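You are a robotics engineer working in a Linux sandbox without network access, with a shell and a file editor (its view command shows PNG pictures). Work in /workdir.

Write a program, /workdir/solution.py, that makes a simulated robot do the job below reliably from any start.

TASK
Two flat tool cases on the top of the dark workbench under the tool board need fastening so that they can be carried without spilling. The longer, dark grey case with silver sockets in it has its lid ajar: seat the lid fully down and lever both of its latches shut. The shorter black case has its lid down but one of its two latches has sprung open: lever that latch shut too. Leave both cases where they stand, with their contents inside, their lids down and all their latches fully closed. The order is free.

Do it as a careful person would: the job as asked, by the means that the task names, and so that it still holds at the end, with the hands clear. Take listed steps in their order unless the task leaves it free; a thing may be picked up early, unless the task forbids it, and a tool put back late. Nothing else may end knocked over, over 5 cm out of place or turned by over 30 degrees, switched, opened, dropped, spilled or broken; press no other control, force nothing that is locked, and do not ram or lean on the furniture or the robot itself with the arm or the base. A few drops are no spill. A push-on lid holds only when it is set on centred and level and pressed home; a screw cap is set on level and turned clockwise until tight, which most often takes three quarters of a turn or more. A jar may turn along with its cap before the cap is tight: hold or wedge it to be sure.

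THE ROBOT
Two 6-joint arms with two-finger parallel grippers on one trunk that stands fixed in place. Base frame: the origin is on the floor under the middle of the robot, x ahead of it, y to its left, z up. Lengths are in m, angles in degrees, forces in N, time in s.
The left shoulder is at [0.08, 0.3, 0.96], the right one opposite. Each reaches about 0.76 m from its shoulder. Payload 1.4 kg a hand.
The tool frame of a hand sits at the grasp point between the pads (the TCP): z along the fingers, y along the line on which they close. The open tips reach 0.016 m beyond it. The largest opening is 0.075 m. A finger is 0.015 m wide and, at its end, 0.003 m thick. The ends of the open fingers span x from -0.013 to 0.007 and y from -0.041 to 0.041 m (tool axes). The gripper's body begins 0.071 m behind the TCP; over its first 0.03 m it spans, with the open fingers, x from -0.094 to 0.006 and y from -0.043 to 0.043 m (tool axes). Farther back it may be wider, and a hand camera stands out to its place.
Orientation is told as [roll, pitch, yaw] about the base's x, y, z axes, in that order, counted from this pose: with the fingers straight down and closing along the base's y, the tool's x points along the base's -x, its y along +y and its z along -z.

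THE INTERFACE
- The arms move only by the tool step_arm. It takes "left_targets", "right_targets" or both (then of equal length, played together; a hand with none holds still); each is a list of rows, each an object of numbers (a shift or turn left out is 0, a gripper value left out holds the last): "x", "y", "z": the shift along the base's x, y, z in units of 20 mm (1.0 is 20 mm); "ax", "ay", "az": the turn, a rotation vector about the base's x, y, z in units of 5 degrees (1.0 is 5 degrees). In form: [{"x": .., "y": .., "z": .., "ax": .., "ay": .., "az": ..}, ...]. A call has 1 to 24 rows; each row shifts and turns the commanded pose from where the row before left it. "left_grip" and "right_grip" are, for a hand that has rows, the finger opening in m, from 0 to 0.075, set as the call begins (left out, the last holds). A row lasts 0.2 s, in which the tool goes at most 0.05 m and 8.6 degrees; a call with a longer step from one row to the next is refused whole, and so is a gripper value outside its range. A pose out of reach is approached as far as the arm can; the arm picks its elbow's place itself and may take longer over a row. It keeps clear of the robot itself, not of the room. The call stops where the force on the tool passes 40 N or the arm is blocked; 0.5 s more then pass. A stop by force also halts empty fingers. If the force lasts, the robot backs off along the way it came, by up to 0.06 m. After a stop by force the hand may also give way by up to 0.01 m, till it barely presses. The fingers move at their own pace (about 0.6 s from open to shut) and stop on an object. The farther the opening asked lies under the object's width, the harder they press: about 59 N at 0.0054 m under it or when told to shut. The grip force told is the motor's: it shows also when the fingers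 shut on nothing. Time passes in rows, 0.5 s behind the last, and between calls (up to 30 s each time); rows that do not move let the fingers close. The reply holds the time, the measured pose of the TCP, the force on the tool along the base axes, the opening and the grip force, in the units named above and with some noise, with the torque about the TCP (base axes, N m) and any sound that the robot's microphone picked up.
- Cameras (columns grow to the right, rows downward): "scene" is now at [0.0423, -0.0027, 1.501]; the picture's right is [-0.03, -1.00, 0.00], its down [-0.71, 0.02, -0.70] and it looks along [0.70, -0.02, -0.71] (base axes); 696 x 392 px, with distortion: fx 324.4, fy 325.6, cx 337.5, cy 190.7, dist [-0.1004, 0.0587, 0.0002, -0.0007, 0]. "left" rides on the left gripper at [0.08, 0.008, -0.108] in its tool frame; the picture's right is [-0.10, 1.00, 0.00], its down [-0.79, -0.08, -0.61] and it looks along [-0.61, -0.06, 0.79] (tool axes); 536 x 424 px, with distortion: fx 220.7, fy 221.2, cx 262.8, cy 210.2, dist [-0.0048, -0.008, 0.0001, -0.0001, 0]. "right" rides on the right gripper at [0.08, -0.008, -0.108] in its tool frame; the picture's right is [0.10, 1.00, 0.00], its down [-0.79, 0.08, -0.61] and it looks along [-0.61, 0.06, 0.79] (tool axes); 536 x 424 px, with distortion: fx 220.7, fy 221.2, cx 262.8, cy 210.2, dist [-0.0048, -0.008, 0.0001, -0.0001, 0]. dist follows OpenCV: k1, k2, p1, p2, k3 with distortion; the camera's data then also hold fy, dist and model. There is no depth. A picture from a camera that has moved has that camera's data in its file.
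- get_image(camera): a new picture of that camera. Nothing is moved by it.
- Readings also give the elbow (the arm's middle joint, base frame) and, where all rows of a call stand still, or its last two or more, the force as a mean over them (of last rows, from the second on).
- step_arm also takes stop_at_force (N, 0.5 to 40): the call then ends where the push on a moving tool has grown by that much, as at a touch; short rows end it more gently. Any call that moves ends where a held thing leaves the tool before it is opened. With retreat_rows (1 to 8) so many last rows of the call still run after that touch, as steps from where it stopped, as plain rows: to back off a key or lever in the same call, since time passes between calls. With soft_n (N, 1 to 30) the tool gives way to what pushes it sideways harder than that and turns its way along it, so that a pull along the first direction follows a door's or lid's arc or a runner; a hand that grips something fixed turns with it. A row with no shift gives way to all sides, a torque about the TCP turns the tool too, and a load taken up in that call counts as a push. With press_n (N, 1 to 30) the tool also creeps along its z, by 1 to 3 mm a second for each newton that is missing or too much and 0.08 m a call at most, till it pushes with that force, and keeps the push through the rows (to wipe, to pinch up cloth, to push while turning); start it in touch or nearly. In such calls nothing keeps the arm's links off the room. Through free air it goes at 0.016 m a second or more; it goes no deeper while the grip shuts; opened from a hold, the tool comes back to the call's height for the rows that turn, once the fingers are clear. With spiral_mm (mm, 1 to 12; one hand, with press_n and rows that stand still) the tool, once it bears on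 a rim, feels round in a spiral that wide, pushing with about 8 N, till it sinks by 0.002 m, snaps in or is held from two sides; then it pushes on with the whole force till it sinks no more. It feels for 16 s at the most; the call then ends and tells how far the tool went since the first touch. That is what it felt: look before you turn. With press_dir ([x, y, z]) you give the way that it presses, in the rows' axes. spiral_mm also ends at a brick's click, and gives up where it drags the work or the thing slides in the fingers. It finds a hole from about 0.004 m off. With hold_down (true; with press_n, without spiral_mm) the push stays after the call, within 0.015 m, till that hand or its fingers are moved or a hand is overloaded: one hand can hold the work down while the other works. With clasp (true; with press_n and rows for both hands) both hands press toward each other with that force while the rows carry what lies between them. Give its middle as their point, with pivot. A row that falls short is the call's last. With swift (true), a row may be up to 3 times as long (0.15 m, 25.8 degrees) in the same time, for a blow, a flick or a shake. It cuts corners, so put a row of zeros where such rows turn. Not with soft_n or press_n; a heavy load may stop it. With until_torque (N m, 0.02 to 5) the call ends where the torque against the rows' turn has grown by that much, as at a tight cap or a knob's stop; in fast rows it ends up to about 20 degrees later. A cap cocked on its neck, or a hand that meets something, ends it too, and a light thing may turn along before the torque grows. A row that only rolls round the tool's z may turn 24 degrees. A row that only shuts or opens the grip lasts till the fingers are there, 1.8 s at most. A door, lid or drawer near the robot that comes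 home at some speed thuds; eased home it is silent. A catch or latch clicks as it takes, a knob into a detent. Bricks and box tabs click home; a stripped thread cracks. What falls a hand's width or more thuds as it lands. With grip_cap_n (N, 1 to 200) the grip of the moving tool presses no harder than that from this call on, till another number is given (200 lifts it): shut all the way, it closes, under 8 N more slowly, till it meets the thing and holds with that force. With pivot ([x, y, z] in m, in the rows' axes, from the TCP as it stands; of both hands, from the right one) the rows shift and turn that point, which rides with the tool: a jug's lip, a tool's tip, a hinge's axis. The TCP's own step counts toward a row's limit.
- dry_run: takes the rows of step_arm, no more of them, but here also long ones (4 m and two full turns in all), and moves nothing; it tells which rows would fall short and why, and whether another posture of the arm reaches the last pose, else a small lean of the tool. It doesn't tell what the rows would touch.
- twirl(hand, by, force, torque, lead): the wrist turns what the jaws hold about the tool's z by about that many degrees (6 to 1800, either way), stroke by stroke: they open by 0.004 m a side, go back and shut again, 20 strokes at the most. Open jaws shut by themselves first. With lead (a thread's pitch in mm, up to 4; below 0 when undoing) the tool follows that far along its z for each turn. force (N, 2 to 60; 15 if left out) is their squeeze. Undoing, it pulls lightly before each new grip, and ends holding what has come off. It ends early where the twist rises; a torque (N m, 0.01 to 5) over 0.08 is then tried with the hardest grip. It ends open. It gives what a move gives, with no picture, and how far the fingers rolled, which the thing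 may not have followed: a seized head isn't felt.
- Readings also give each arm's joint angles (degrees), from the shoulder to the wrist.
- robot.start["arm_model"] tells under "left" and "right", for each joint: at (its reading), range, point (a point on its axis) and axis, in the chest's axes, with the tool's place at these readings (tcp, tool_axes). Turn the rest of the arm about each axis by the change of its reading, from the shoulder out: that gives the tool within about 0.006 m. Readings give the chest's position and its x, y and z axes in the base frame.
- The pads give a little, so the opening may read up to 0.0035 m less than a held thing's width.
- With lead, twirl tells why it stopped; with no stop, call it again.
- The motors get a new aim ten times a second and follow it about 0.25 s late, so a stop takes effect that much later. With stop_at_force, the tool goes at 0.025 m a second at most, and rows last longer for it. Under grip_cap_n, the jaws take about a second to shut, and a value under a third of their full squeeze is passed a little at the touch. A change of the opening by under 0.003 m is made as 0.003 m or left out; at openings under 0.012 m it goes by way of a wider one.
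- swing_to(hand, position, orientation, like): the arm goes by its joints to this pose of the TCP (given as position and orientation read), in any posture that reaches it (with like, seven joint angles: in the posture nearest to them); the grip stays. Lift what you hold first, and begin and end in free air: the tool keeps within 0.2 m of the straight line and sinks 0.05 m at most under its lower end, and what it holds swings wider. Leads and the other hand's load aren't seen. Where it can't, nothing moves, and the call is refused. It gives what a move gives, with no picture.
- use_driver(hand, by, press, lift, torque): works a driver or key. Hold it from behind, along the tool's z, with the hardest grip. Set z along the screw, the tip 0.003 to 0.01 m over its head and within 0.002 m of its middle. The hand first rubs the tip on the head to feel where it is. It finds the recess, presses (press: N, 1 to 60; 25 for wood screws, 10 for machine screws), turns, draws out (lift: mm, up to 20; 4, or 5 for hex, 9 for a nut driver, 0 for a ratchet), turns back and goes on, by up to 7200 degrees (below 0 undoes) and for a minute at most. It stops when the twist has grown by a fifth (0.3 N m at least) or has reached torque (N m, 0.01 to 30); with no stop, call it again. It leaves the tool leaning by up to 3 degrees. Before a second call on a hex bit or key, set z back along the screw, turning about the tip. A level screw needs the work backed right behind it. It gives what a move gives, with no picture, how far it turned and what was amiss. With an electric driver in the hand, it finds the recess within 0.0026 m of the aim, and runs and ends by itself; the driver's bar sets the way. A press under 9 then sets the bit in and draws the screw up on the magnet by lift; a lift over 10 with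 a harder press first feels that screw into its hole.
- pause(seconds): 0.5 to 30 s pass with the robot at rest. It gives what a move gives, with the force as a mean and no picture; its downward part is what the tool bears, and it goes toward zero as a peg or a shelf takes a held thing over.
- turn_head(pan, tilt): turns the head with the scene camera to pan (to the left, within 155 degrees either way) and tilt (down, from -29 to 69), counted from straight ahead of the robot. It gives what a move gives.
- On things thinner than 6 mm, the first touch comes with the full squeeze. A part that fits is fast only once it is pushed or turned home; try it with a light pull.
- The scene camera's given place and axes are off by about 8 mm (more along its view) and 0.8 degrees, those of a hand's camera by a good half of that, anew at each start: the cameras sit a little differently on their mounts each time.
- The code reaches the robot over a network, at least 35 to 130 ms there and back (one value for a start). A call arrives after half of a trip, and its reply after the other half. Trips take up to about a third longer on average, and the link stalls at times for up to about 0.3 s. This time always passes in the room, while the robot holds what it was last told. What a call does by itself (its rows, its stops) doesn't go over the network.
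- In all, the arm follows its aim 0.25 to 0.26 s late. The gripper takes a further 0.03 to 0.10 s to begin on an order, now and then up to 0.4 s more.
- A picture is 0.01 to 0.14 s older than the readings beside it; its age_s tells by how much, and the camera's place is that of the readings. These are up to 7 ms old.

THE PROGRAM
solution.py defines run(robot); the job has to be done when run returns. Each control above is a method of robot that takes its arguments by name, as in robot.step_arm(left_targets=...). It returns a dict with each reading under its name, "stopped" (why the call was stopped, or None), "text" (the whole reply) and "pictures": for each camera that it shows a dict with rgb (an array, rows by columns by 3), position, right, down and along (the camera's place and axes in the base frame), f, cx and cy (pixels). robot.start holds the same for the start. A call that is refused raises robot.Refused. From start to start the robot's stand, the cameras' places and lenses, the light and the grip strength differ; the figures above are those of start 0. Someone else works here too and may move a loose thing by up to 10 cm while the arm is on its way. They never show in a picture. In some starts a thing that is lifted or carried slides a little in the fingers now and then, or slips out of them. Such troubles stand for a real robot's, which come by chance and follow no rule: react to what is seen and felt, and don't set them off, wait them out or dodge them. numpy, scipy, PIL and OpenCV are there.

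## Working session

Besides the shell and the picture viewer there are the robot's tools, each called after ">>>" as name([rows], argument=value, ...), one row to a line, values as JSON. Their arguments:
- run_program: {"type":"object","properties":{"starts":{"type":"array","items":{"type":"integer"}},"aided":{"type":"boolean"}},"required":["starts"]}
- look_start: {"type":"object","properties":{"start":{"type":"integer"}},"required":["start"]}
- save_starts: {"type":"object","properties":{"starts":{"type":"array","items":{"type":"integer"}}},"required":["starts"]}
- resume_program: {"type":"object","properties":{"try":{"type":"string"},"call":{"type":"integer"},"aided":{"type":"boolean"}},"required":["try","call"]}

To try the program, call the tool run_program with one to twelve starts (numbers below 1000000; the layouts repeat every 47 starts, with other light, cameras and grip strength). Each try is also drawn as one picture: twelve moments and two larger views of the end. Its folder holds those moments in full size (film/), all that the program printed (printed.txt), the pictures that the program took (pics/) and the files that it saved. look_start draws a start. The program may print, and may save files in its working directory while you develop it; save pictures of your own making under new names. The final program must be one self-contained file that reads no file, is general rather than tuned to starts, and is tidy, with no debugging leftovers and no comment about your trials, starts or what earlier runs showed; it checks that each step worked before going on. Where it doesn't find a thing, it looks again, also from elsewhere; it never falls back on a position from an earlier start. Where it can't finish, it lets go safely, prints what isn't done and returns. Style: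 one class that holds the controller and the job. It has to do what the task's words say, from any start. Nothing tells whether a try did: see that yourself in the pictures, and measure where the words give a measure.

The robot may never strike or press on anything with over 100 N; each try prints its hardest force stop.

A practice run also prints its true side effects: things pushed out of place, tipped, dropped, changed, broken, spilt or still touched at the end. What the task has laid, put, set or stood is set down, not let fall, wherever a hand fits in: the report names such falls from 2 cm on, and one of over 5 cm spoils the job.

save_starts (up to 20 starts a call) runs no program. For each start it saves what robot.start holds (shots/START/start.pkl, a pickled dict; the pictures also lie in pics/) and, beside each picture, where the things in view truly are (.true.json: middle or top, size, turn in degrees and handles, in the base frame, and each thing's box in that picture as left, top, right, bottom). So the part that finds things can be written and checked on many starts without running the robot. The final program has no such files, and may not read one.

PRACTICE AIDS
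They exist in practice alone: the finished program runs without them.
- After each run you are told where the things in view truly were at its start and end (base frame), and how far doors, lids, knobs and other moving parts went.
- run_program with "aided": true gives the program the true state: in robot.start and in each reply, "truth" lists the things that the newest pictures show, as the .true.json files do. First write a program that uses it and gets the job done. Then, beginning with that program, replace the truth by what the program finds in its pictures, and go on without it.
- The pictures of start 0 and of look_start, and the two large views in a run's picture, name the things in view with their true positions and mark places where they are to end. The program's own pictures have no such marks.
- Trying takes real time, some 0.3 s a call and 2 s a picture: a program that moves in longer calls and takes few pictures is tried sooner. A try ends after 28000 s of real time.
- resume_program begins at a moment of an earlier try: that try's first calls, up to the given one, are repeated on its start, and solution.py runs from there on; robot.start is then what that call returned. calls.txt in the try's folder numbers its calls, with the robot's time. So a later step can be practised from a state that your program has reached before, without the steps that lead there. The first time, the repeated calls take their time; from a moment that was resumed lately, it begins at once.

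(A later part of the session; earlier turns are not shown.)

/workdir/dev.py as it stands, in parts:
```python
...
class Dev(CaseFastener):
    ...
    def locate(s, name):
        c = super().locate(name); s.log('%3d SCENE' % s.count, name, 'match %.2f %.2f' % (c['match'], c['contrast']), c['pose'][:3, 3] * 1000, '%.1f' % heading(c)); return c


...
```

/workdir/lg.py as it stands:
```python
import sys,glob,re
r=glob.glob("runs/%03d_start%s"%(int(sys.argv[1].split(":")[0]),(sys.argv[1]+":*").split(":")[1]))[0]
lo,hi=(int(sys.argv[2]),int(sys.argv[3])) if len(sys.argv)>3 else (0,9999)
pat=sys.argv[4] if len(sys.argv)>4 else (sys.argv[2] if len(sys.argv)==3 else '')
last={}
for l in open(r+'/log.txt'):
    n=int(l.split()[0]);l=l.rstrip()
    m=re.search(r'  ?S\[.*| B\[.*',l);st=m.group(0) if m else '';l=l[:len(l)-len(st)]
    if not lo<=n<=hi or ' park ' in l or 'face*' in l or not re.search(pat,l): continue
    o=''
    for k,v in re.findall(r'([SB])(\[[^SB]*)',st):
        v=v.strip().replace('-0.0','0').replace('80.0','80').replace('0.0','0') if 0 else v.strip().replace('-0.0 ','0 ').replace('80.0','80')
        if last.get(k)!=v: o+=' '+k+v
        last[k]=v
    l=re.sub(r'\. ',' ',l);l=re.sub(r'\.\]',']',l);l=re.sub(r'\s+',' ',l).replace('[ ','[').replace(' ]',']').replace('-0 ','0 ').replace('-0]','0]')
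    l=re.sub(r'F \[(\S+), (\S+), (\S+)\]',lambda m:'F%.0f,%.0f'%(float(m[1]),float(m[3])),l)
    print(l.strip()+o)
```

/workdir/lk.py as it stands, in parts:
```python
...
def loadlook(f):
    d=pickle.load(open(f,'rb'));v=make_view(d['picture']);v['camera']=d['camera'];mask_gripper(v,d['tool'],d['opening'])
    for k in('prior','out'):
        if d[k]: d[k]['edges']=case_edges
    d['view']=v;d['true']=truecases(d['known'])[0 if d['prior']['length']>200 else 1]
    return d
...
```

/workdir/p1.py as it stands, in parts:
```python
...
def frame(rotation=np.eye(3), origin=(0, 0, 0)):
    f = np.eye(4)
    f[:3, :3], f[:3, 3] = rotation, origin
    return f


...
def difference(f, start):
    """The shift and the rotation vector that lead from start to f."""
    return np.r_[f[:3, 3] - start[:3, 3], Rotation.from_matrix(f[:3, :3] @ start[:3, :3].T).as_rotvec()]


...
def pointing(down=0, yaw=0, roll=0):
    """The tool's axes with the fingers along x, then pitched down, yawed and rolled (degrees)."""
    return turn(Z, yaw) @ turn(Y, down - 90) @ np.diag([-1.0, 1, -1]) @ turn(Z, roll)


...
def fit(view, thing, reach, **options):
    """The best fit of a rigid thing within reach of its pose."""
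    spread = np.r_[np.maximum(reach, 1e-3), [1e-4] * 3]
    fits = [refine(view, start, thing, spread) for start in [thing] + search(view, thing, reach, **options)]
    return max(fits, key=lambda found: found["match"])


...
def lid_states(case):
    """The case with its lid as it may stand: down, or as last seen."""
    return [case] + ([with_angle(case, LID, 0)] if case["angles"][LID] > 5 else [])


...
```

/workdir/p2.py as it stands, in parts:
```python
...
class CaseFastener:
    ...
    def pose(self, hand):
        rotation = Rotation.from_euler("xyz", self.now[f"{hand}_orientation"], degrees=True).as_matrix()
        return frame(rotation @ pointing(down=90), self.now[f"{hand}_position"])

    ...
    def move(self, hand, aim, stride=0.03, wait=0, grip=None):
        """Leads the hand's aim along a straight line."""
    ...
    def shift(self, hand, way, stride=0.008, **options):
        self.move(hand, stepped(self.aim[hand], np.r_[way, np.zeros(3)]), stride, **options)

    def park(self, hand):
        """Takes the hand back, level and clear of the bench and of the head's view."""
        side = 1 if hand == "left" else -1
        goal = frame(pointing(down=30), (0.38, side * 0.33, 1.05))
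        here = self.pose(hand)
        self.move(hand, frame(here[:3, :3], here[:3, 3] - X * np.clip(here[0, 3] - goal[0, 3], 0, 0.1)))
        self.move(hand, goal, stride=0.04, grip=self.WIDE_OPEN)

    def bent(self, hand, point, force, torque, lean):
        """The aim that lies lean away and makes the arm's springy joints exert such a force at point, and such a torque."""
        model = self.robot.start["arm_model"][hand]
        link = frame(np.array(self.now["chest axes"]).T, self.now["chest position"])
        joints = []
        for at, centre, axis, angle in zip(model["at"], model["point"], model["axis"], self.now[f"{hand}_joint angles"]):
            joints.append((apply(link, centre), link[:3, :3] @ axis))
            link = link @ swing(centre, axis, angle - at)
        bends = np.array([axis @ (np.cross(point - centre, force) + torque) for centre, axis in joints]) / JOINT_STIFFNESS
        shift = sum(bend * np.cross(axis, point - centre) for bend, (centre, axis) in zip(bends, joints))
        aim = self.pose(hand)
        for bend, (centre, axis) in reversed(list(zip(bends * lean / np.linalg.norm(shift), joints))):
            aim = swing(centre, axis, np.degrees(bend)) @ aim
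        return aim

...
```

```bash
cd /workdir && python lg.py 33:1 0 300 'LOOK|pinch|lever|attempt|let_go|shut_latch' | cut -c1-170
```

```text
9 LOOK face match 0.69 moved [6.6 7 -11.5 -0.7 2.2 1.7] angles [29.7 80 80] S[29.7 80 80]0 0 t0 B[0 80 0.0]0 0 t2
20 LOOK face match 0.65 moved [11.3 7.8 -17.7 -0.2 1.8 1.5] angles [0.1 80 80] S[0 80 80]3 1 t0
25 LOOK face match 0.67 moved [12 6 -16.7 -1.1 2.4 1.6] angles [0.2 80 80]
26 shut_latch l [-110.1 1.5 -5.1] p-2 e [0 2 4] [-1 0 0] F-2,0 T-0.05 w59.8
28 LOOK look_at_latch match 0.71 moved [4.1 2.8 2.9 0.2 0.5 -0.2] angles [0.2 80 80] tip [-63.7 -2.2 -13.8]
44 LOOK come_before match 0.57 moved [4 -3.7 3.3 -0.7 -0.8 -0.6] angles [0.2 8.7 80] tip [-9.5 2.4 -9.1] S[0 12.7 80]7 2 t0
48 LOOK straddle match 0.57 moved [0 1.2 0.9 -0.1 0.3 0.2] angles [0.2 8.7 80] tip [1 -0.5 -8.3]
49 pinch l [3.8 -2.9 -5.8] p12 e [-2 1 21] [-1 -3 0] F1,4 T0.03 w60.1
50 pinch l [0.7 -2.5 -3.7] p11 e [-1 1 10] [-1 -2 0] F1,0 T-0.04 w31.6 S[0 15.6 80]7 2 t0
51 lever l [1 -1 -4.4] p11 e [-2 2 28] [-2 -5 0] F2,2 T-0.09 w31.6
52 lever l [1 -1.3 -4.9] p11 e [-3 1 42] [-2 -8 0] F3,4 T-0.04 w31.6
53 lever l [0.7 -2.2 -3.6] p11 e [-3 0 57] [-3 -10 -1] F0,1 T0.09 w31.6 stopped in row 2 (left hand): the arm was blocked; the commanded pose is now the measured one S[0 
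54 attempt l [0.7 -2.2 -3.6] p11 e [0 0 0] [0 0 0] F0,-1 T-0.07 w31.6
55 let_go l [1.8 -1.9 -6.5] p13 e [-3 1 10] [0 -2 0] F-1,0 T-0.05 w59.5
56 let_go* l [-22.9 -2.5 -25.8] p10 e [3 0 -7] [1 1 0] F7,-2 T0.05 w59.5
61 LOOK face match 0.70 moved [7.3 1.7 -12.9 -0.6 1.5 1] angles [0 11.1 80]
62 shut_latch r [-110.8 -2.6 -1.7] p-1 e [-1 -3 7] [1 0 -1] F1,2 T-0.02 w60.1
64 LOOK look_at_latch match 0.76 moved [6.9 -2 5.1 0.1 0.5 0.6] angles [0 11.1 80] tip [-65.4 5.2 -15.5]
79 LOOK come_before match 0.60 moved [3.8 -1.6 1.8 0.1 0.2 0.5] angles [0 11.1 15.9] tip [-9.3 2.6 -9.7] S[0 15.4 14.6]8 6 t0
84 LOOK straddle match 0.61 moved [0 -0.7 0.7 0 0 0.3] angles [0 11.1 15.9] tip [0 0.8 -9.4]
85 pinch r [0 1.2 -6.1] p17 e [-4 1 19] [2 -2 0] F-3,3 T0.04 w54.2
86 pinch r [-7 2 9.5] p16 e [-3 3 9] [1 -1 0] F-2,2 T-0.06 w0.0
87 attempt r [-8.8 3 9.6] p16 e [-2 1 0] [0 0 0] F2,-2 T0.06 w0.0
88 let_go r [-2.8 3.1 -6.7] p18 e [-6 0 11] [1 -2 0] F-1,0 T-0.07 w59.5
89 let_go* r [-25.4 4 -28.4] p15 e [1 1 -8] [-1 1 0] F5,-1 T0.06 w59.8
94 LOOK face match 0.72 moved [12 9.6 -19.9 -0.2 -1.3 0.8] angles [0 5.2 8.5]
100 LOOK face match 0.73 moved [14.8 4.6 -17.9 -1.1 -2.6 1.8] angles [-0.3 6.8 7.7]
101 shut_latch l [-108.7 2.5 -5.7] p2 e [1 3 3] [0 0 0] F-1,4 T0.10 w59.5
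103 LOOK look_at_latch match 0.71 moved [2.1 2.8 4 -0.1 3.9 0.1] angles [-0.3 13.6 7.7] tip [-61.2 -1.3 -19.5]
107 LOOK come_before match 0.61 moved [-0.8 -0.9 3.8 -0.2 0.5 0.1] angles [-0.3 16.7 7.7] tip [-7.9 0.6 -10.2]
113 LOOK straddle match 0.63 moved [0.1 0.1 0.7 0 0.2 -0.2] angles [-0.3 16.7 7.7] tip [0.4 -0.2 -8.6]
114 pinch l [3.5 -1.5 -5.3] p17 e [-1 -1 19] [-1 -2 0] F0,4 T0.09 w53.3
115 pinch l [0.5 -1 -4.1] p16 e [0 -1 10] [0 -1 0] F-1,2 T0.12 w31.3 S[0 15.8 14.6]6 5 t0
116 lever l [0.8 -1.2 -4.7] p15 e [-3 0 28] [-1 -5 0] F-0,2 T-0.01 w31.3 S[0 15.5 14.6]6 5 t0
117 lever l [0.9 -1.2 -5] p15 e [-4 0 41] [-2 -8 -1] F0,3 T-0.10 w31.3
118 lever l [0.9 -1.3 -5.5] p15 e [-5 -1 55] [-3 -10 -1] F0,4 T-0.09 w31.3 S[0 15.3 14.6]6 5 t0
119 lever l [0.1 -1.9 -3.9] p15 e [-6 -2 71] [-4 -13 -1] F0,0 T0.01 w31.3 stopped in row 2 (left hand): the arm was blocked; the commanded pose is now the measured one S[
120 attempt l [0.1 -1.9 -3.9] p15 e [0 0 0] [0 0 0] F-0,-0 T-0.13 w31.3
121 let_go l [1.7 -1.9 -6.5] p18 e [-3 0 10] [-1 -2 0] F-1,-0 T-0.09 w60.1 S[0 15.3 14.6]6 5 t0
122 let_go* l [-19.9 -0.8 -26.8] p14 e [4 1 -8] [1 1 0] F6,-3 T0.05 w60.5
127 LOOK face match 0.53 moved [-18.9 2.2 -13.5 -0.6 12.4 4.4] angles [-0.8 80 -6.6]
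128 shut_latch r [-111.3 -2.8 -0.6] p-12 e [0 -3 8] [1 -1 -1] F2,2 T0.07 w59.8
130 LOOK look_at_latch FAILED
131 attempt r [-59.8 1.8 -10] p-13 e [-1 0 2] [0 0 0] F2,2 T0.06 w59.8
132 let_go r [-59.5 1.5 -10.1] p-13 e [-1 0 2] [0 0 0] F1,2 T0.07 w59.8
133 let_go* r [-84.2 2.4 -22.9] p-13 e [1 2 -5] [-1 0 0] F4,1 T-0.01 w59.8
138 LOOK face match 0.72 moved [14.8 6.7 -16.7 -0.6 -4.8 1.7] angles [-0.6 1.5 3.4]
144 LOOK face match 0.69 moved [19.1 0.8 -19.6 0.2 0.7 2.9] angles [0.6 80 6.3]
149 LOOK face match 0.72 moved [20.8 2.1 -18.2 0.2 0.8 3.2] angles [0.5 80 -1.8]
150 shut_latch r [-111.7 -1.2 -5.9] p0 e [-2 -1 3] [0 0 1] F-1,4 T0.09 w59.8
152 LOOK look_at_latch match 0.68 moved [7.9 0.1 2.2 0.7 -0.2 -0.1] angles [0.5 80 -1.8] tip [-62.7 -0.1 -10.5]
169 LOOK come_before match 0.63 moved [2.6 0.2 3.3 -0.8 -1.2 -2.2] angles [0.5 11.4 -1.8] tip [-10.3 -1 -9.6] B[0 15.7 0.0]5 -1 t2
176 LOOK straddle match 0.60 moved [-0.6 -0.2 0.5 0.2 0.5 -0.1] angles [0.5 11.4 -1.8] tip [3 -0.7 -8.5]
177 pinch r [4.4 -0.9 -6.8] p17 e [-3 -1 15] [1 -1 0] F0,5 T0.10 w48.7 B[0 15.7 0.0]6 -1 t3
178 pinch r [2.3 -0.6 -2.5] p17 e [-2 0 11] [0 -1 1] F-1,2 T0.13 w31.3 B[0 14.2 0.0]6 -1 t3
179 lever r [2.2 -0.6 -3.3] p17 e [-4 -1 28] [2 -5 0] F-3,1 T-0.11 w31.3
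180 lever r [2.4 -0.7 -3.7] p16 e [-6 -1 42] [3 -7 1] F1,2 T-0.01 w31.3 B[0 14.0 0.0]6 0 t3
181 lever r [2.6 -0.5 -4.1] p16 e [-6 0 56] [4 -9 1] F1,3 T-0.04 w31.3 B[0 13.7 0.0]6 0 t3
182 lever r [1.9 -0.1 -1.7] p16 e [-8 0 72] [5 -12 1] F-1,-0 T-0.13 w31.3 stopped in row 2 (right hand): the arm was blocked; the commanded pose is now the measured one B
183 attempt r [2 0 -2.2] p16 e [0 0 0] [0 0 0] F-1,1 T-0.10 w31.3 B[0 13.8 0.0]6 0 t2
184 let_go r [4.2 -0.2 -6.8] p18 e [-2 -1 8] [1 -2 0] F-1,-1 T-0.05 w60.5 B[0 13.8 0.0]7 0 t3
185 let_go* r [-19.9 -2.1 -26] p15 e [4 -1 -10] [-1 1 0] F5,-2 T0.06 w60.5
190 LOOK face match 0.70 moved [19.1 3.9 -18 -0.7 -2.6 2.3] angles [-0.1 6.1 11.2]
196 LOOK face match 0.76 moved [19.4 1.8 -16.3 -0.6 -0.1 3.4] angles [0.2 16.6 -0.9]
197 shut_latch r [-109.1 -0.8 -8.1] p1 e [1 -1 1] [0 0 0] F-1,-2 T-0.08 w60.1
199 LOOK look_at_latch match 0.67 moved [5.5 0.6 1.2 0.1 -0.8 0] angles [0.2 6.9 -0.9] tip [-62.3 -2.2 -7]
202 LOOK come_before match 0.61 moved [1 -1.6 3 0 0.2 -0.1] angles [0.2 11.4 -0.9] tip [-13 1.9 -10.8]
211 LOOK straddle match 0.62 moved [-0.4 0.3 0.5 0.3 0.6 -0.3] angles [0.2 11.4 -0.9] tip [1.1 0.8 -8.5]
212 pinch r [2.4 1.4 -7.4] p18 e [-2 1 19] [1 -2 0] F-0,4 T0.08 w58.9
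213 pinch r [-4.1 0.9 3.2] p16 e [0 1 2] [0 0 0] F-1,2 T0.06 w0.0 B[0 10.3 0.0]6 -1 t3
214 attempt r [-4.2 1.8 1.7] p15 e [0 1 -1] [0 0 0] F-4,-0 T-0.09 w0.0
215 let_go r [0.2 1.9 -8.5] p19 e [-5 0 16] [2 -3 0] F-3,-1 T-0.07 w59.5 B[0 10.3 0.0]7 -1 t3
216 let_go* r [-21.4 0 -34.3] p15 e [4 -1 -9] [0 1 0] F7,-3 T0.05 w59.8
221 LOOK face match 0.72 moved [20.1 3.9 -18.7 -0.6 -0.3 2.1] angles [0.3 6.8 6.7]
```

```bash
cd /workdir && awk '$1>=111 && $1<=123' runs/033_start0/log.txt | cut -c1-230; sed -n '112,120p;156,162p' runs/033_start0/calls.txt | cut -c1-420; cat runs/032_start0/printed.txt | cut -c1-400
```

```text
111 attempt      r [-9.   0.1  8.2] p19 e [-1.  0.  0.] [ 0. -0. -0.] F [-2.4, -2.2, 3.1] T0.05 w0.0  S[-0.0 12.1 57.4]13 29 t0 B[-0.0 80.0 0.0]0 0 t2
112 let_go       r [-2.6  0.2 -6.5] p21 e [-6. -1. 13.] [ 1. -2. -0.] F [-0.8, -0.1, -0.2] T-0.09 w60.2  S[-0.0 12.1 57.4]13 29 t0 B[-0.0 80.0 0.0]0 0 t2
113 let_go*      r [-23.7   3.6 -27.1] p19 e [ 3.  2. -7.] [-0. -0. -0.] F [2.9, 3.2, -1.4] T-0.04 w60.5  S[-0.0 12.1 57.4]13 29 t0 B[-0.0 80.0 0.0]0 0 t2
114 park         r [ 484.9  -44.6 1090.4] p18 e [47.  0. -2.] [-0.  1. -0.] F [2.5, 2.3, -0.6] T0.08 w60.5  S[-0.0 12.1 57.4]13 29 t0 B[-0.0 80.0 0.0]0 0 t2
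115 park         r [ 423.7 -331.5 1052.5] p-30 e [44. -2.  2.] [-0. -0.  0.] F [-5.1, 2.3, -4.6] T-0.14 w74.9  S[-0.0 12.1 57.4]13 29 t0 B[-0.0 80.0 0.0]0 0 t2
116 SCENE socket case match 0.53 0.53 [ 602.2   66.1 1076.2] 5.9
117 face*        l [ 477.6   55.9 1141.7] p-6 e [ 1.  3. -7.] [ 0.  1. -1.] F [-3.6, 4.8, -3.6] T0.00 w74.6  S[-0.0 12.1 57.4]13 29 t0 B[-0.0 80.0 0.0]0 0 t2
118 LOOK face match 0.73 moved [  4.8 -19.9  14.7  -2.9  -4.2  -1.2] angles [ 0.1 12.3 54.4]  S[-0.0 12.1 57.4]13 29 t0 B[-0.0 80.0 0.0]0 0 t2
119 park         l [ 384.1   54.  1134.3] p-6 e [ 4. -2. -7.] [ 0.  0. -1.] F [2.7, -3.2, 1.6] T0.00 w74.6  S[-0.0 12.1 57.4]13 29 t0 B[-0.0 80.0 0.0]0 0 t2
120 park         l [ 380.3  329.  1042.6] p-30 e [ 0. -1. -7.] [-0. -0. -1.] F [-2.8, -2.0, -2.8] T-0.01 w74.6  S[-0.0 12.1 57.4]13 29 t0 B[-0.0 80.0 0.0]0 0 t2
121 SCENE socket case match 0.59 0.61 [ 604.    66.6 1074.4] 5.3
122 face*        l [ 470.6  154.  1137.8] p-6 e [ 0.  2. -9.] [ 0.  1. -1.] F [-3.4, 3.6, -3.3] T-0.02 w74.6  S[-0.0 12.1 57.4]13 29 t0 B[-0.0 80.0 0.0]0 0 t2
123 LOOK face match 0.68 moved [ -0.5 -19.   23.1  -2.9  -2.   -0.1] angles [-0.1 13.9 80. ]  S[-0.0 12.1 57.4]13 29 t0 B[-0.0 80.0 0.0]0 0 t2
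112 154.0 s step_arm
113 155.3 s step_arm
114 156.5 s step_arm
115 159.9 s step_arm
116 160.0 s get_image
117 163.1 s step_arm
118 163.1 s get_image
119 167.2 s step_arm
120 169.4 s step_arm
156 213.1 s step_arm
157 216.4 s step_arm
158 216.4 s get_image
159 219.6 s step_arm
160 219.6 s get_image
161 225.5 s step_arm
162 226.2 s step_arm
10/call lag 27 rot 3.8 Fz 5.7 z 1088 ... ['lag 140 rot 24.1 Fz 15.5 z 1090', 'lag 151 rot 26.1 Fz 16.4 z 1091', ' stopped in row 2 (right hand): the arm was ']
25/call lag 28 rot 3.3 Fz 5.0 z 1088 ... ['lag 106 rot 16.7 Fz 13.8 z 1091', 'lag 132 rot 21.5 Fz 15.2 z 1092', ' stopped in row 2 (right hand): the arm was ']
one 4mm lag 28 rot 3.6 Fz 7.1 z 1088 ... ['lag 28 rot 3.6 Fz 7.1 z 1088', 'lag 124 rot 20.0 Fz 15.8 z 1092', ' stopped in row 23 (right hand): the arm was']
one 8mm lag 27 rot 2.2 Fz 7.0 z 1087 ... ['lag 27 rot 2.2 Fz 7.0 z 1087', ' stopped in row 20 (right hand): the force o']
one 20mm lag 29 rot 4.0 Fz 6.9 z 1089 ... ['lag 29 rot 4.0 Fz 6.9 z 1089', ' stopped in row 8 (right hand): the arm was ']
press [-9.2, -0.1, 10.9] [85.0, -2.4, -89.7] None ['stops so far: 5, the hardest at 40 N']
press [-11.4, 0.6, 11.8] [87.7, -2.8, -89.2] None ['stops so far: 5, the hardest at 40 N']
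press [-13.0, 0.5, 14.6] [89.1, -3.0, -89.0] None ['stops so far: 5, the hardest at 40 N']
```

```bash
cd /workdir && cat lk.py && python lk.py 33:0 92 103 108 183 && cp v/a.png v/b.png && python lk.py 33:1 127 130 84 211
```

```text
from vt2 import *
import sys
def loadlook(f):
    d=pickle.load(open(f,'rb'));v=make_view(d['picture']);v['camera']=d['camera'];mask_gripper(v,d['tool'],d['opening'])
    for k in('prior','out'):
        if d[k]: d[k]['edges']=case_edges
    d['view']=v;d['true']=truecases(d['known'])[0 if d['prior']['length']>200 else 1]
    return d
def show(f,sc=3,size=(300,180),k=None,d=None):
    d=d or loadlook(f);k=k or d['out'] or d['prior'];v=d['view']
    pins=[pin_frame(k,l)[:3,3] for l in(1,2)];at=min(pins,key=lambda p:np.linalg.norm(p-d['tool'][:3,3]))
    if 'face' in f: at=(at+k['pose'][:3,3])/2
    a=over(d['picture']['rgb'],v,k,at,sc,size);b=over(d['picture']['rgb'],v,dict(k,edges=lambda *a:dict(point=[])),at,sc,size)
    cv2.putText(a,f.split('/')[-1],(30,40),0,.6,(0,255,255),2)
    return a,b
if __name__=='__main__':
    r=glob.glob('runs/%03d_start%s'%(int(sys.argv[1].split(':')[0]),(sys.argv[1]+':*').split(':')[1]))[0];ims=[]
    for n in sys.argv[2:]:
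        f=glob.glob(r+'/look_%03d_*'%int(n))[0];ims+=show(f)
    grid(ims,2)
```

View /workdir/v/b.png

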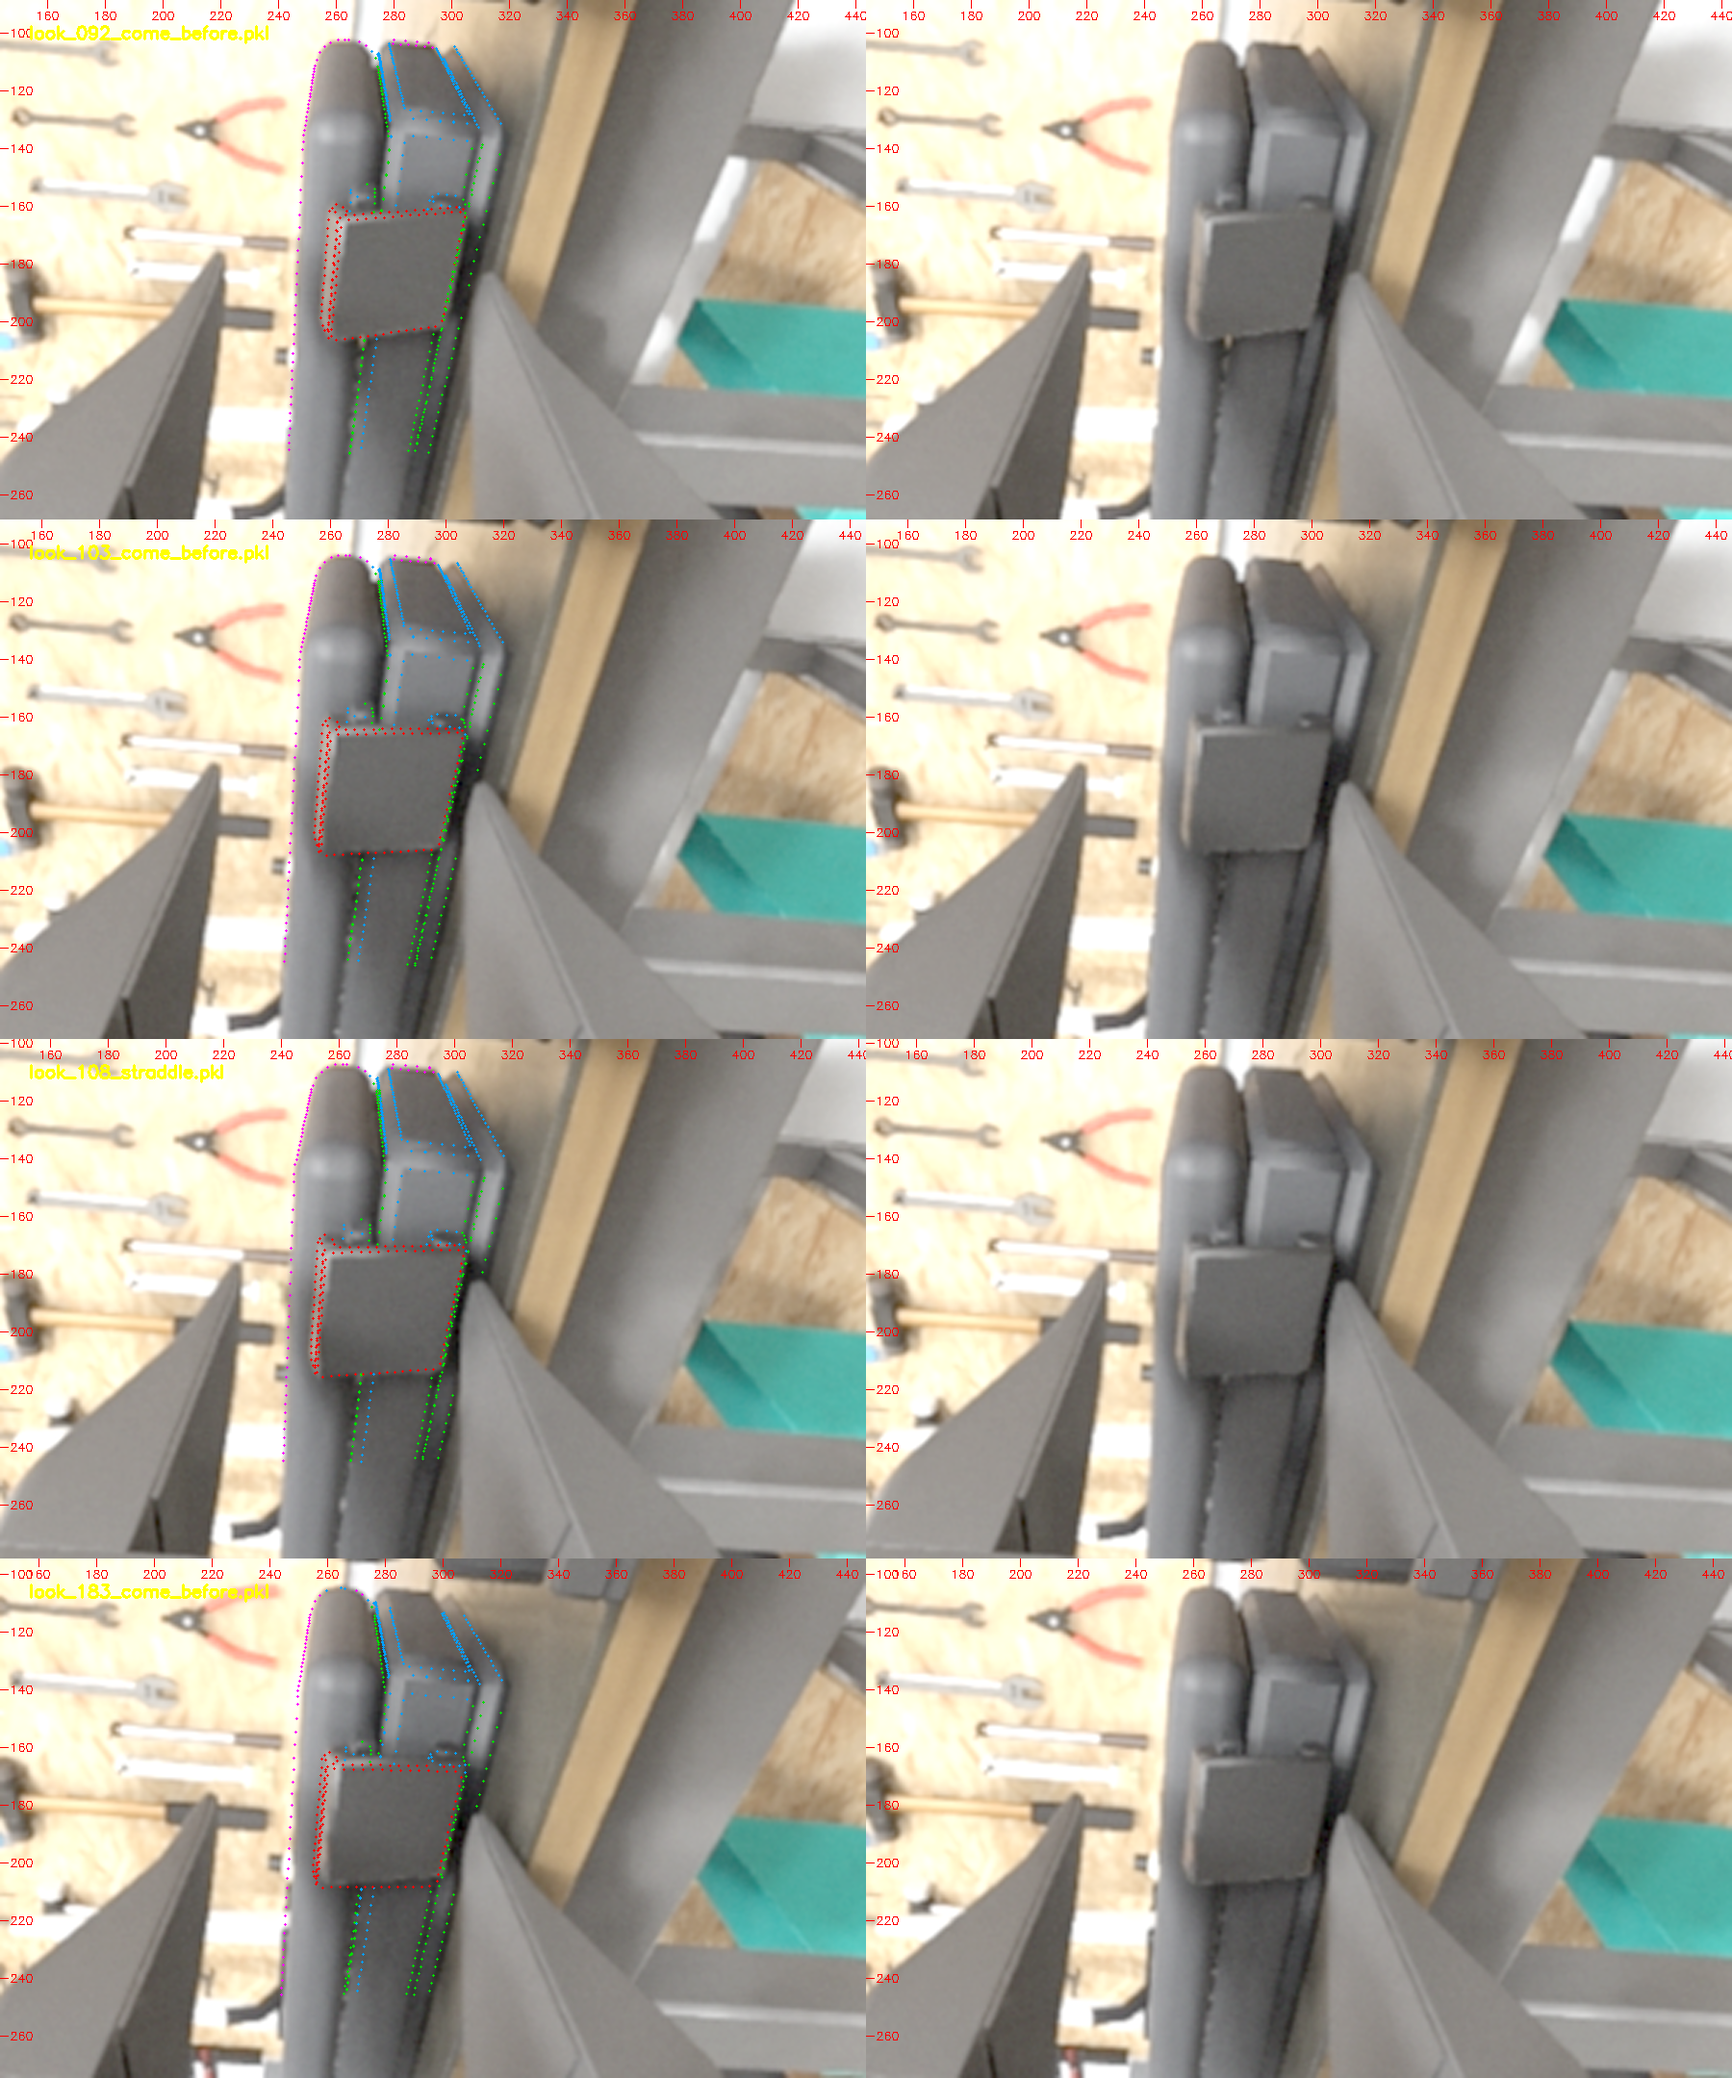

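View /workdir/v/a.png

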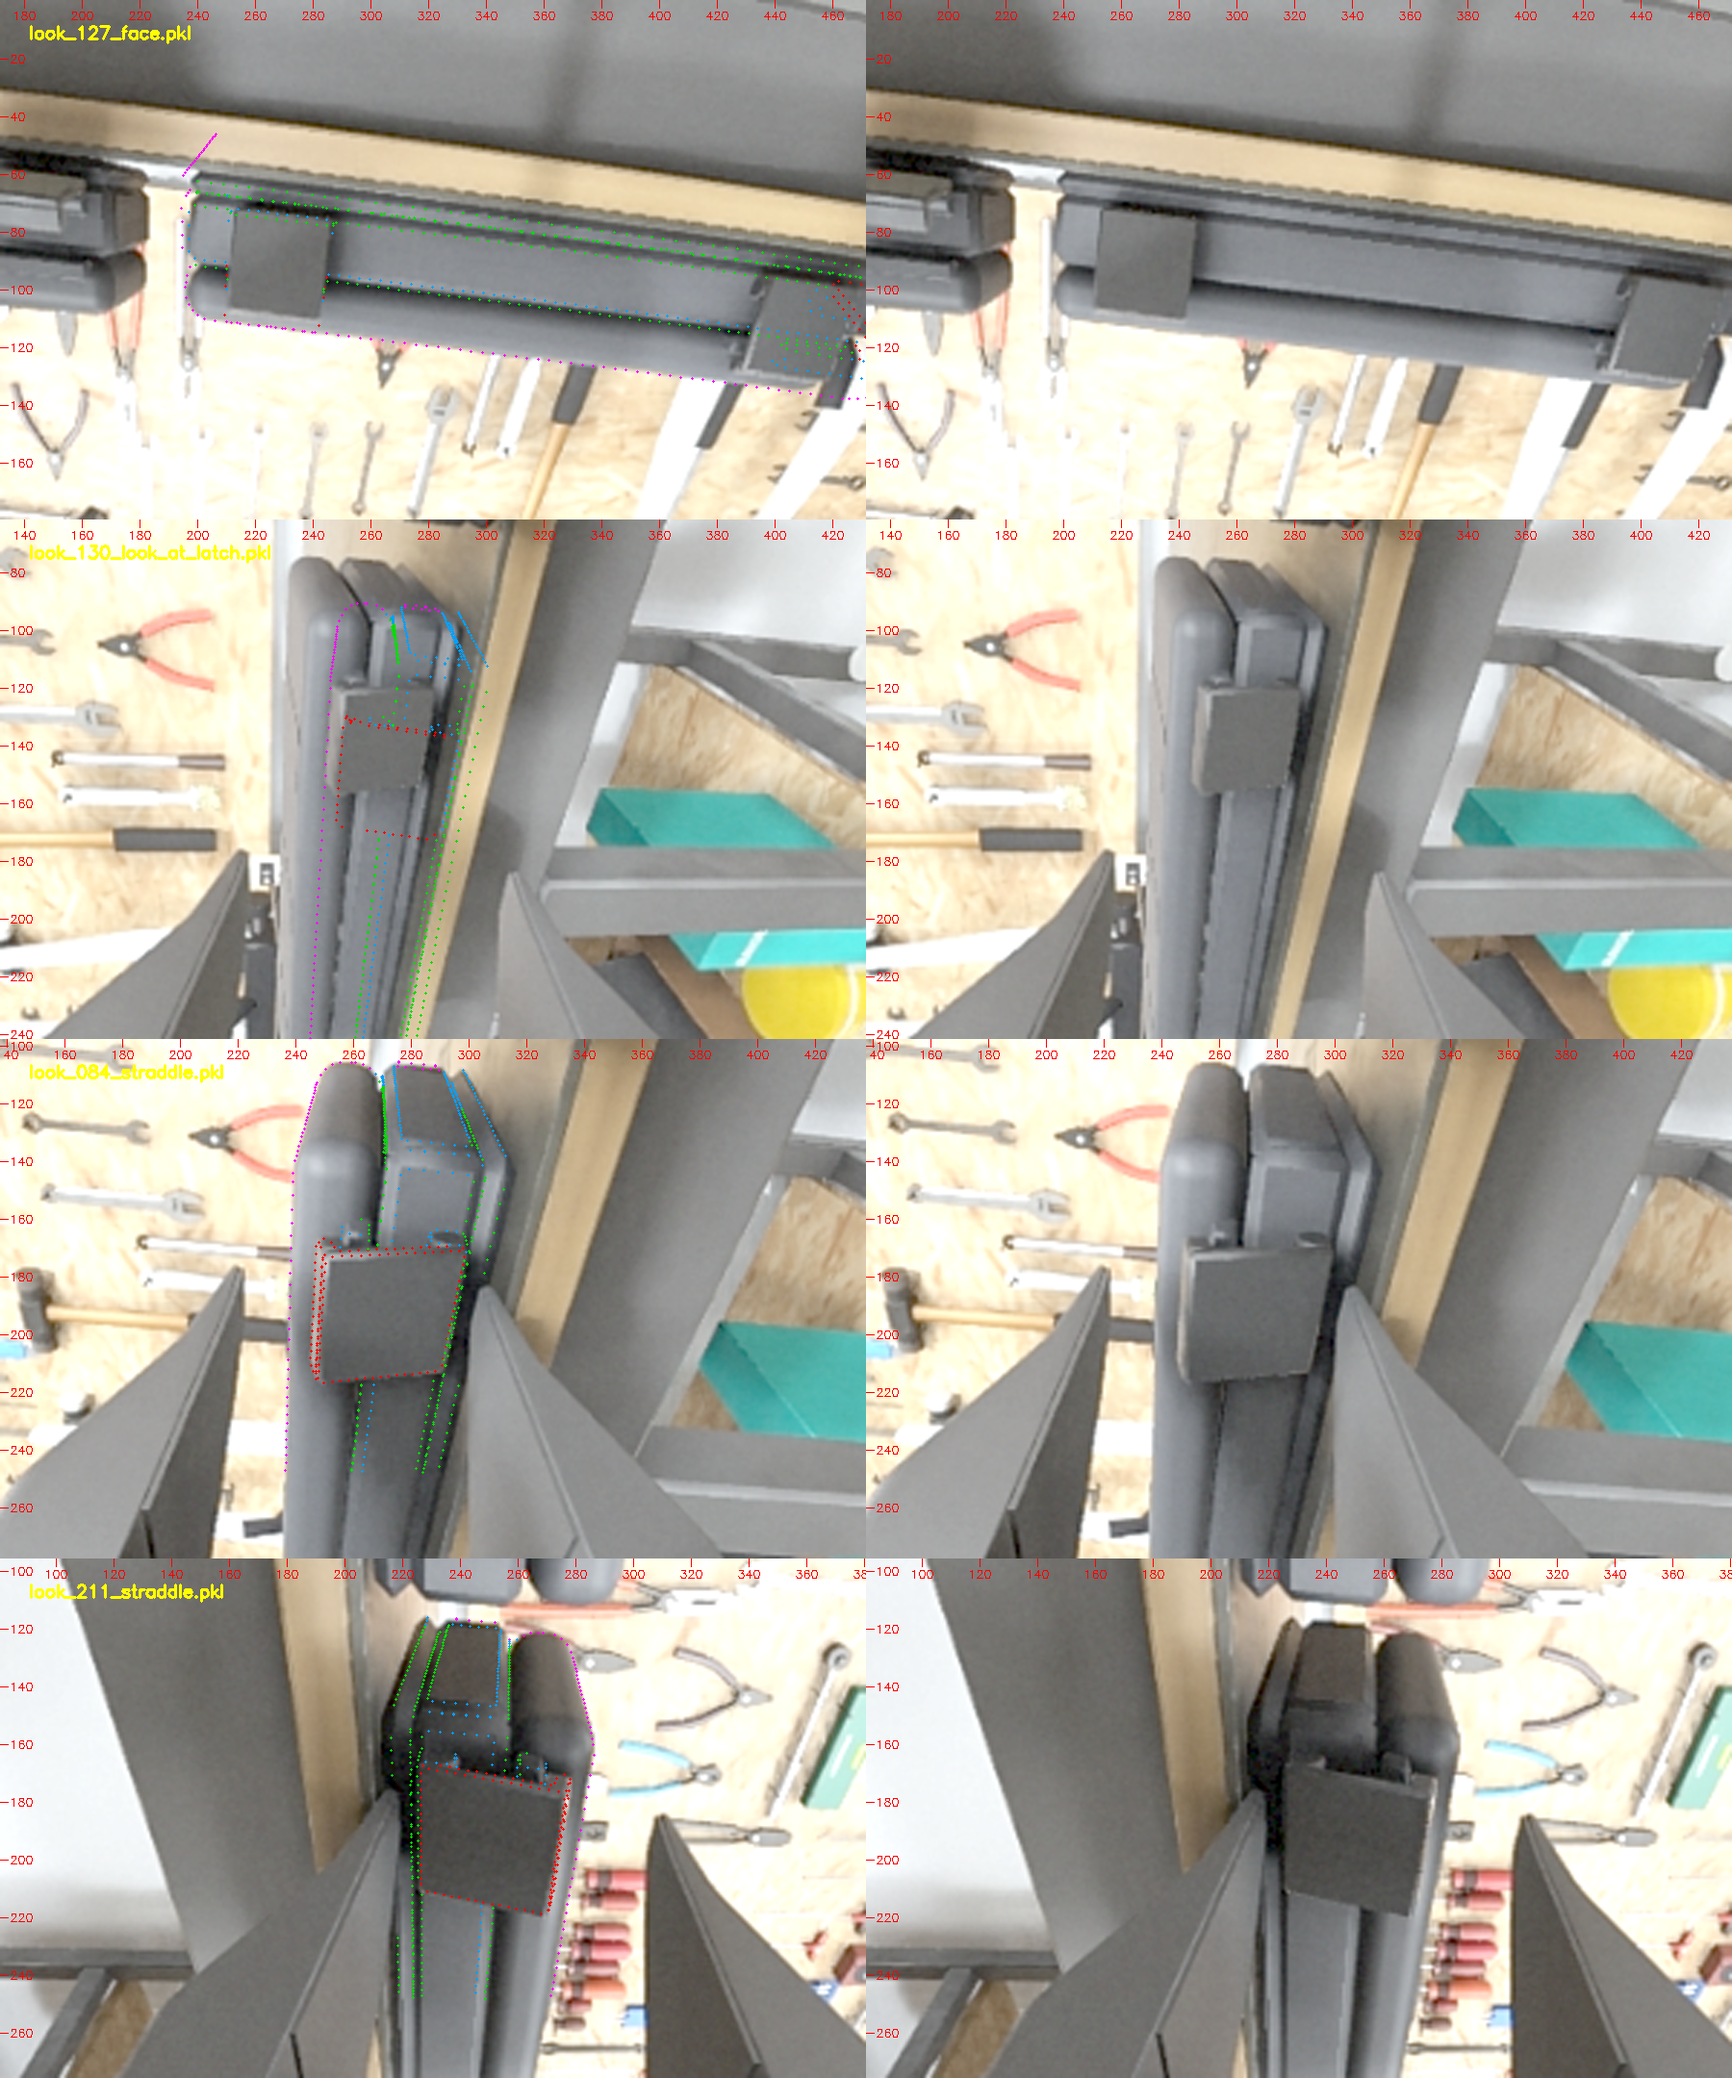

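```bash
cd /workdir && cat > t_f.py <<'E'
from lk import *
import time
fs=sorted(glob.glob('runs/03[0-3]_*/look_*_face.pkl'))
bad=0
for f in fs:
    d=loadlook(f)
    if not d['out']: print(f,'none');continue
    o=[]
    for cnt,keep in((4000,3),(12000,6)):
        t=time.time();c=max((fit(d['view'],s,d['reach'],count=cnt,keep=keep) for s in lid_states(d['prior'])),key=lambda c:c['match'])
        o.append((c,time.time()-t))
    dd=difference(o[0][0]['pose'],o[1][0]['pose'])*np.repeat([1000,57.3],3)
    if np.abs(dd).max()>2.5 or o[0][0]['match']<.58: print(f[5:],'%.2f %.2f'%(o[0][0]['match'],o[1][0]['match']),dd.round(1),'%.1f %.1f'%(o[0][1],o[1][1]),d['prior']['angles'].round())
print(len(fs))
E
python t_f.py
```

```text
runs/030_start1/look_022_face.pkl none
runs/030_start1/look_029_face.pkl none
runs/030_start1/look_036_face.pkl none
runs/030_start1/look_043_face.pkl none
033_start0/look_243_face.pkl 0.58 0.58 [-1.9  0.2  0.1 -0.   2.4 -0.2] 0.5 0.9 [ 0. 80. -2.]
033_start1/look_127_face.pkl 0.51 0.62 [-21.   -0.6   0.6  -1.   11.4   1.4] 0.5 0.9 [-0.  7.  8.]
033_start1/look_144_face.pkl 0.60 0.65 [-5.   0.3  0.3  0.   5.1 -0.4] 0.5 0.8 [-0. -0.  0.]
42
```

```bash
cd /workdir && cat > e2.py <<'E'


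def run(robot):
    c = CaseFastener(robot); h = 'right'; c.park(h)
    def tell(n):
        print(n, (difference(c.pose(h), c.aim[h]) * np.repeat([1000, 57.3], 3)).round(), c.now['stopped'], [l[:330] for l in c.now['text'].split('\n') if l.split(':')[0] not in c.now], c.now[h + '_joint angles'])
    c.move(h, frame(pointing(-18, 0, -90), (0.5, -0.045, 1.09)), 0.04); tell('in')
    c.shift(h, -0.1 * X, 0.03); tell('back')
    print([k for k in c.now])
    c.shift(h, -0.02 * X, 0.03); tell('back')
    c.aim[h] = c.pose(h); c.park(h); tell('park')
E
cat p1.py p2.py e2.py > solution.py
```

```text
(no output)
```

>>> run_program(starts=[1], aided=true)

```text
start 1: the program ran to its end; ended at 13 s after 7 calls; force stops 0; side effects: none; picture: runs/034_start1/film.png
truly, at the start (base frame, m): bit case left latch middle [0.614, -0.08, 1.087], turned to 80.0 degrees (shut 0.0, open 80.0); socket set case lid middle [0.696, 0.1, 1.136], turned to 29.7 degrees (shut 0.0, open 105.0); socket set case left latch middle [0.62, 0.196, 1.087], turned to 80.0 degrees (shut 0.0, open 80.0); socket set case right latch middle [0.62, 0.004, 1.087], turned to 80.0 degrees (shut 0.0, open 80.0); bit case right latch middle [0.626, -0.22, 1.105], turned to 0.0 degrees (shut 0.0, open 80.0); quarter-inch socket middle [0.664, 0.205, 1.092], turned -90.0 degrees; quarter-inch socket middle [0.664, 0.175, 1.092], turned -90.0 degrees; quarter-inch socket middle [0.664, 0.145, 1.092], turned -90.0 degrees; bit case middle [0.672, -0.15, 1.091], turned -90.0 degrees; quarter-inch socket middle [0.664, 0.115, 1.092], turned -90.0 degrees; bit case lid middle [0.673, -0.15, 1.116], turned to -0.0 degrees (shut 0.0, open 105.0); quarter-inch socket middle [0.664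, 0.085, 1.092], turned -90.0 degrees; socket set case middle [0.682, 0.1, 1.089], turned -90.0 degrees; quarter-inch socket middle [0.664, 0.055, 1.092], turned -90.0 degrees; glove tub middle [0.75, 0.257, 0.665], turned -90.0 degrees
truly, at the end (base frame, m): bit case left latch middle [0.614, -0.08, 1.087], turned to 80.0 degrees (shut 0.0, open 80.0); socket set case lid middle [0.696, 0.1, 1.136], turned to 29.7 degrees (shut 0.0, open 105.0); socket set case left latch middle [0.62, 0.196, 1.087], turned to 80.0 degrees (shut 0.0, open 80.0); socket set case right latch middle [0.62, 0.004, 1.087], turned to 80.0 degrees (shut 0.0, open 80.0); bit case right latch middle [0.626, -0.22, 1.105], turned to 0.0 degrees (shut 0.0, open 80.0); bit case middle [0.672, -0.15, 1.091], turned -90.0 degrees; bit case lid middle [0.673, -0.15, 1.116], turned to -0.0 degrees (shut 0.0, open 105.0); quarter-inch socket middle [0.664, 0.205, 1.092], turned -90.0 degrees; quarter-inch socket middle [0.664, 0.175, 1.092], turned -90.0 degrees; quarter-inch socket middle [0.664, 0.145, 1.092], turned -90.0 degrees; quarter-inch socket middle [0.664, 0.115, 1.092], turned -90.0 degrees; bench mat middle [0.81, -0.393, 1.076], turned -89.0 degrees; quarter-inch socket middle [0.664, 0.085, 1.092], turned -90.0 degrees; socket set case middle [0.682, 0.1, 1.089], turned -90.0 degrees; quarter-inch socket middle [0.664, 0.055, 1.092], turned -90.0 degrees; glove tub middle [0.75, 0.257, 0.665], turned -90.0 degrees
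truly, parts that move: bit case left latch turns from 0 (shut) to 80 (open) degrees: 80 at the start, 80 to 80 on the way, 80 at the end; socket set case lid turns from 0 (shut) to 105 (open) degrees: 29.7 at the start, 29.7 to 29.7 on the way, 29.7 at the end; socket set case left latch turns from 0 (shut) to 80 (open) degrees: 80 at the start, 80 to 80 on the way, 80 at the end; socket set case right latch turns from 0 (shut) to 80 (open) degrees: 80 at the start, 80 to 80 on the way, 80 at the end; bit case right latch turns from 0 (shut) to 80 (open) degrees: 0 at the start, 0 to 0 on the way, 0 at the end; bit case lid turns from 0 (shut) to 105 (open) degrees: -0 at the start, -0 to -0 on the way, -0 at the end
in [ 0. -3.  2.  0.  0. -0.] None [] [46.5, 32.0, 0.0, 115.2, -82.5, 134.2, -107.7]
back [64.  5. -9. -2.  2.  0.] None [] [51.1, 29.1, 0.0, 122.1, -84.8, 137.5, -110.1]
['stopped', 'text', 'time', 'left_position', 'left_orientation', 'left_contact_force', 'left_torque', 'left_gripper_width', 'left_gripper_force', 'left_joint angles', 'left_elbow', 'right_position', 'right_orientation', 'right_contact_force', 'right_torque', 'right_gripper_width', 'right_gripper_force', 'right_joint angles', 'right_elbow', 'chest position', 'chest axes', 'head pan, tilt', 'truth', 'pictures', 'arm_model', "right joints allow a turn about the tool's z of", 'right hand out of reach, approached as far as the arm can']
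back [74.  6. -8. -3.  3.  1.] None [] [52.2, 27.7, 0.0, 123.8, -84.8, 138.4, -110.6]
park [56. -4. 12.  1.  1. -2.] None [] [-6.9, -17.2, 0.0, 118.6, 19.5, 85.6, -1.5]
```

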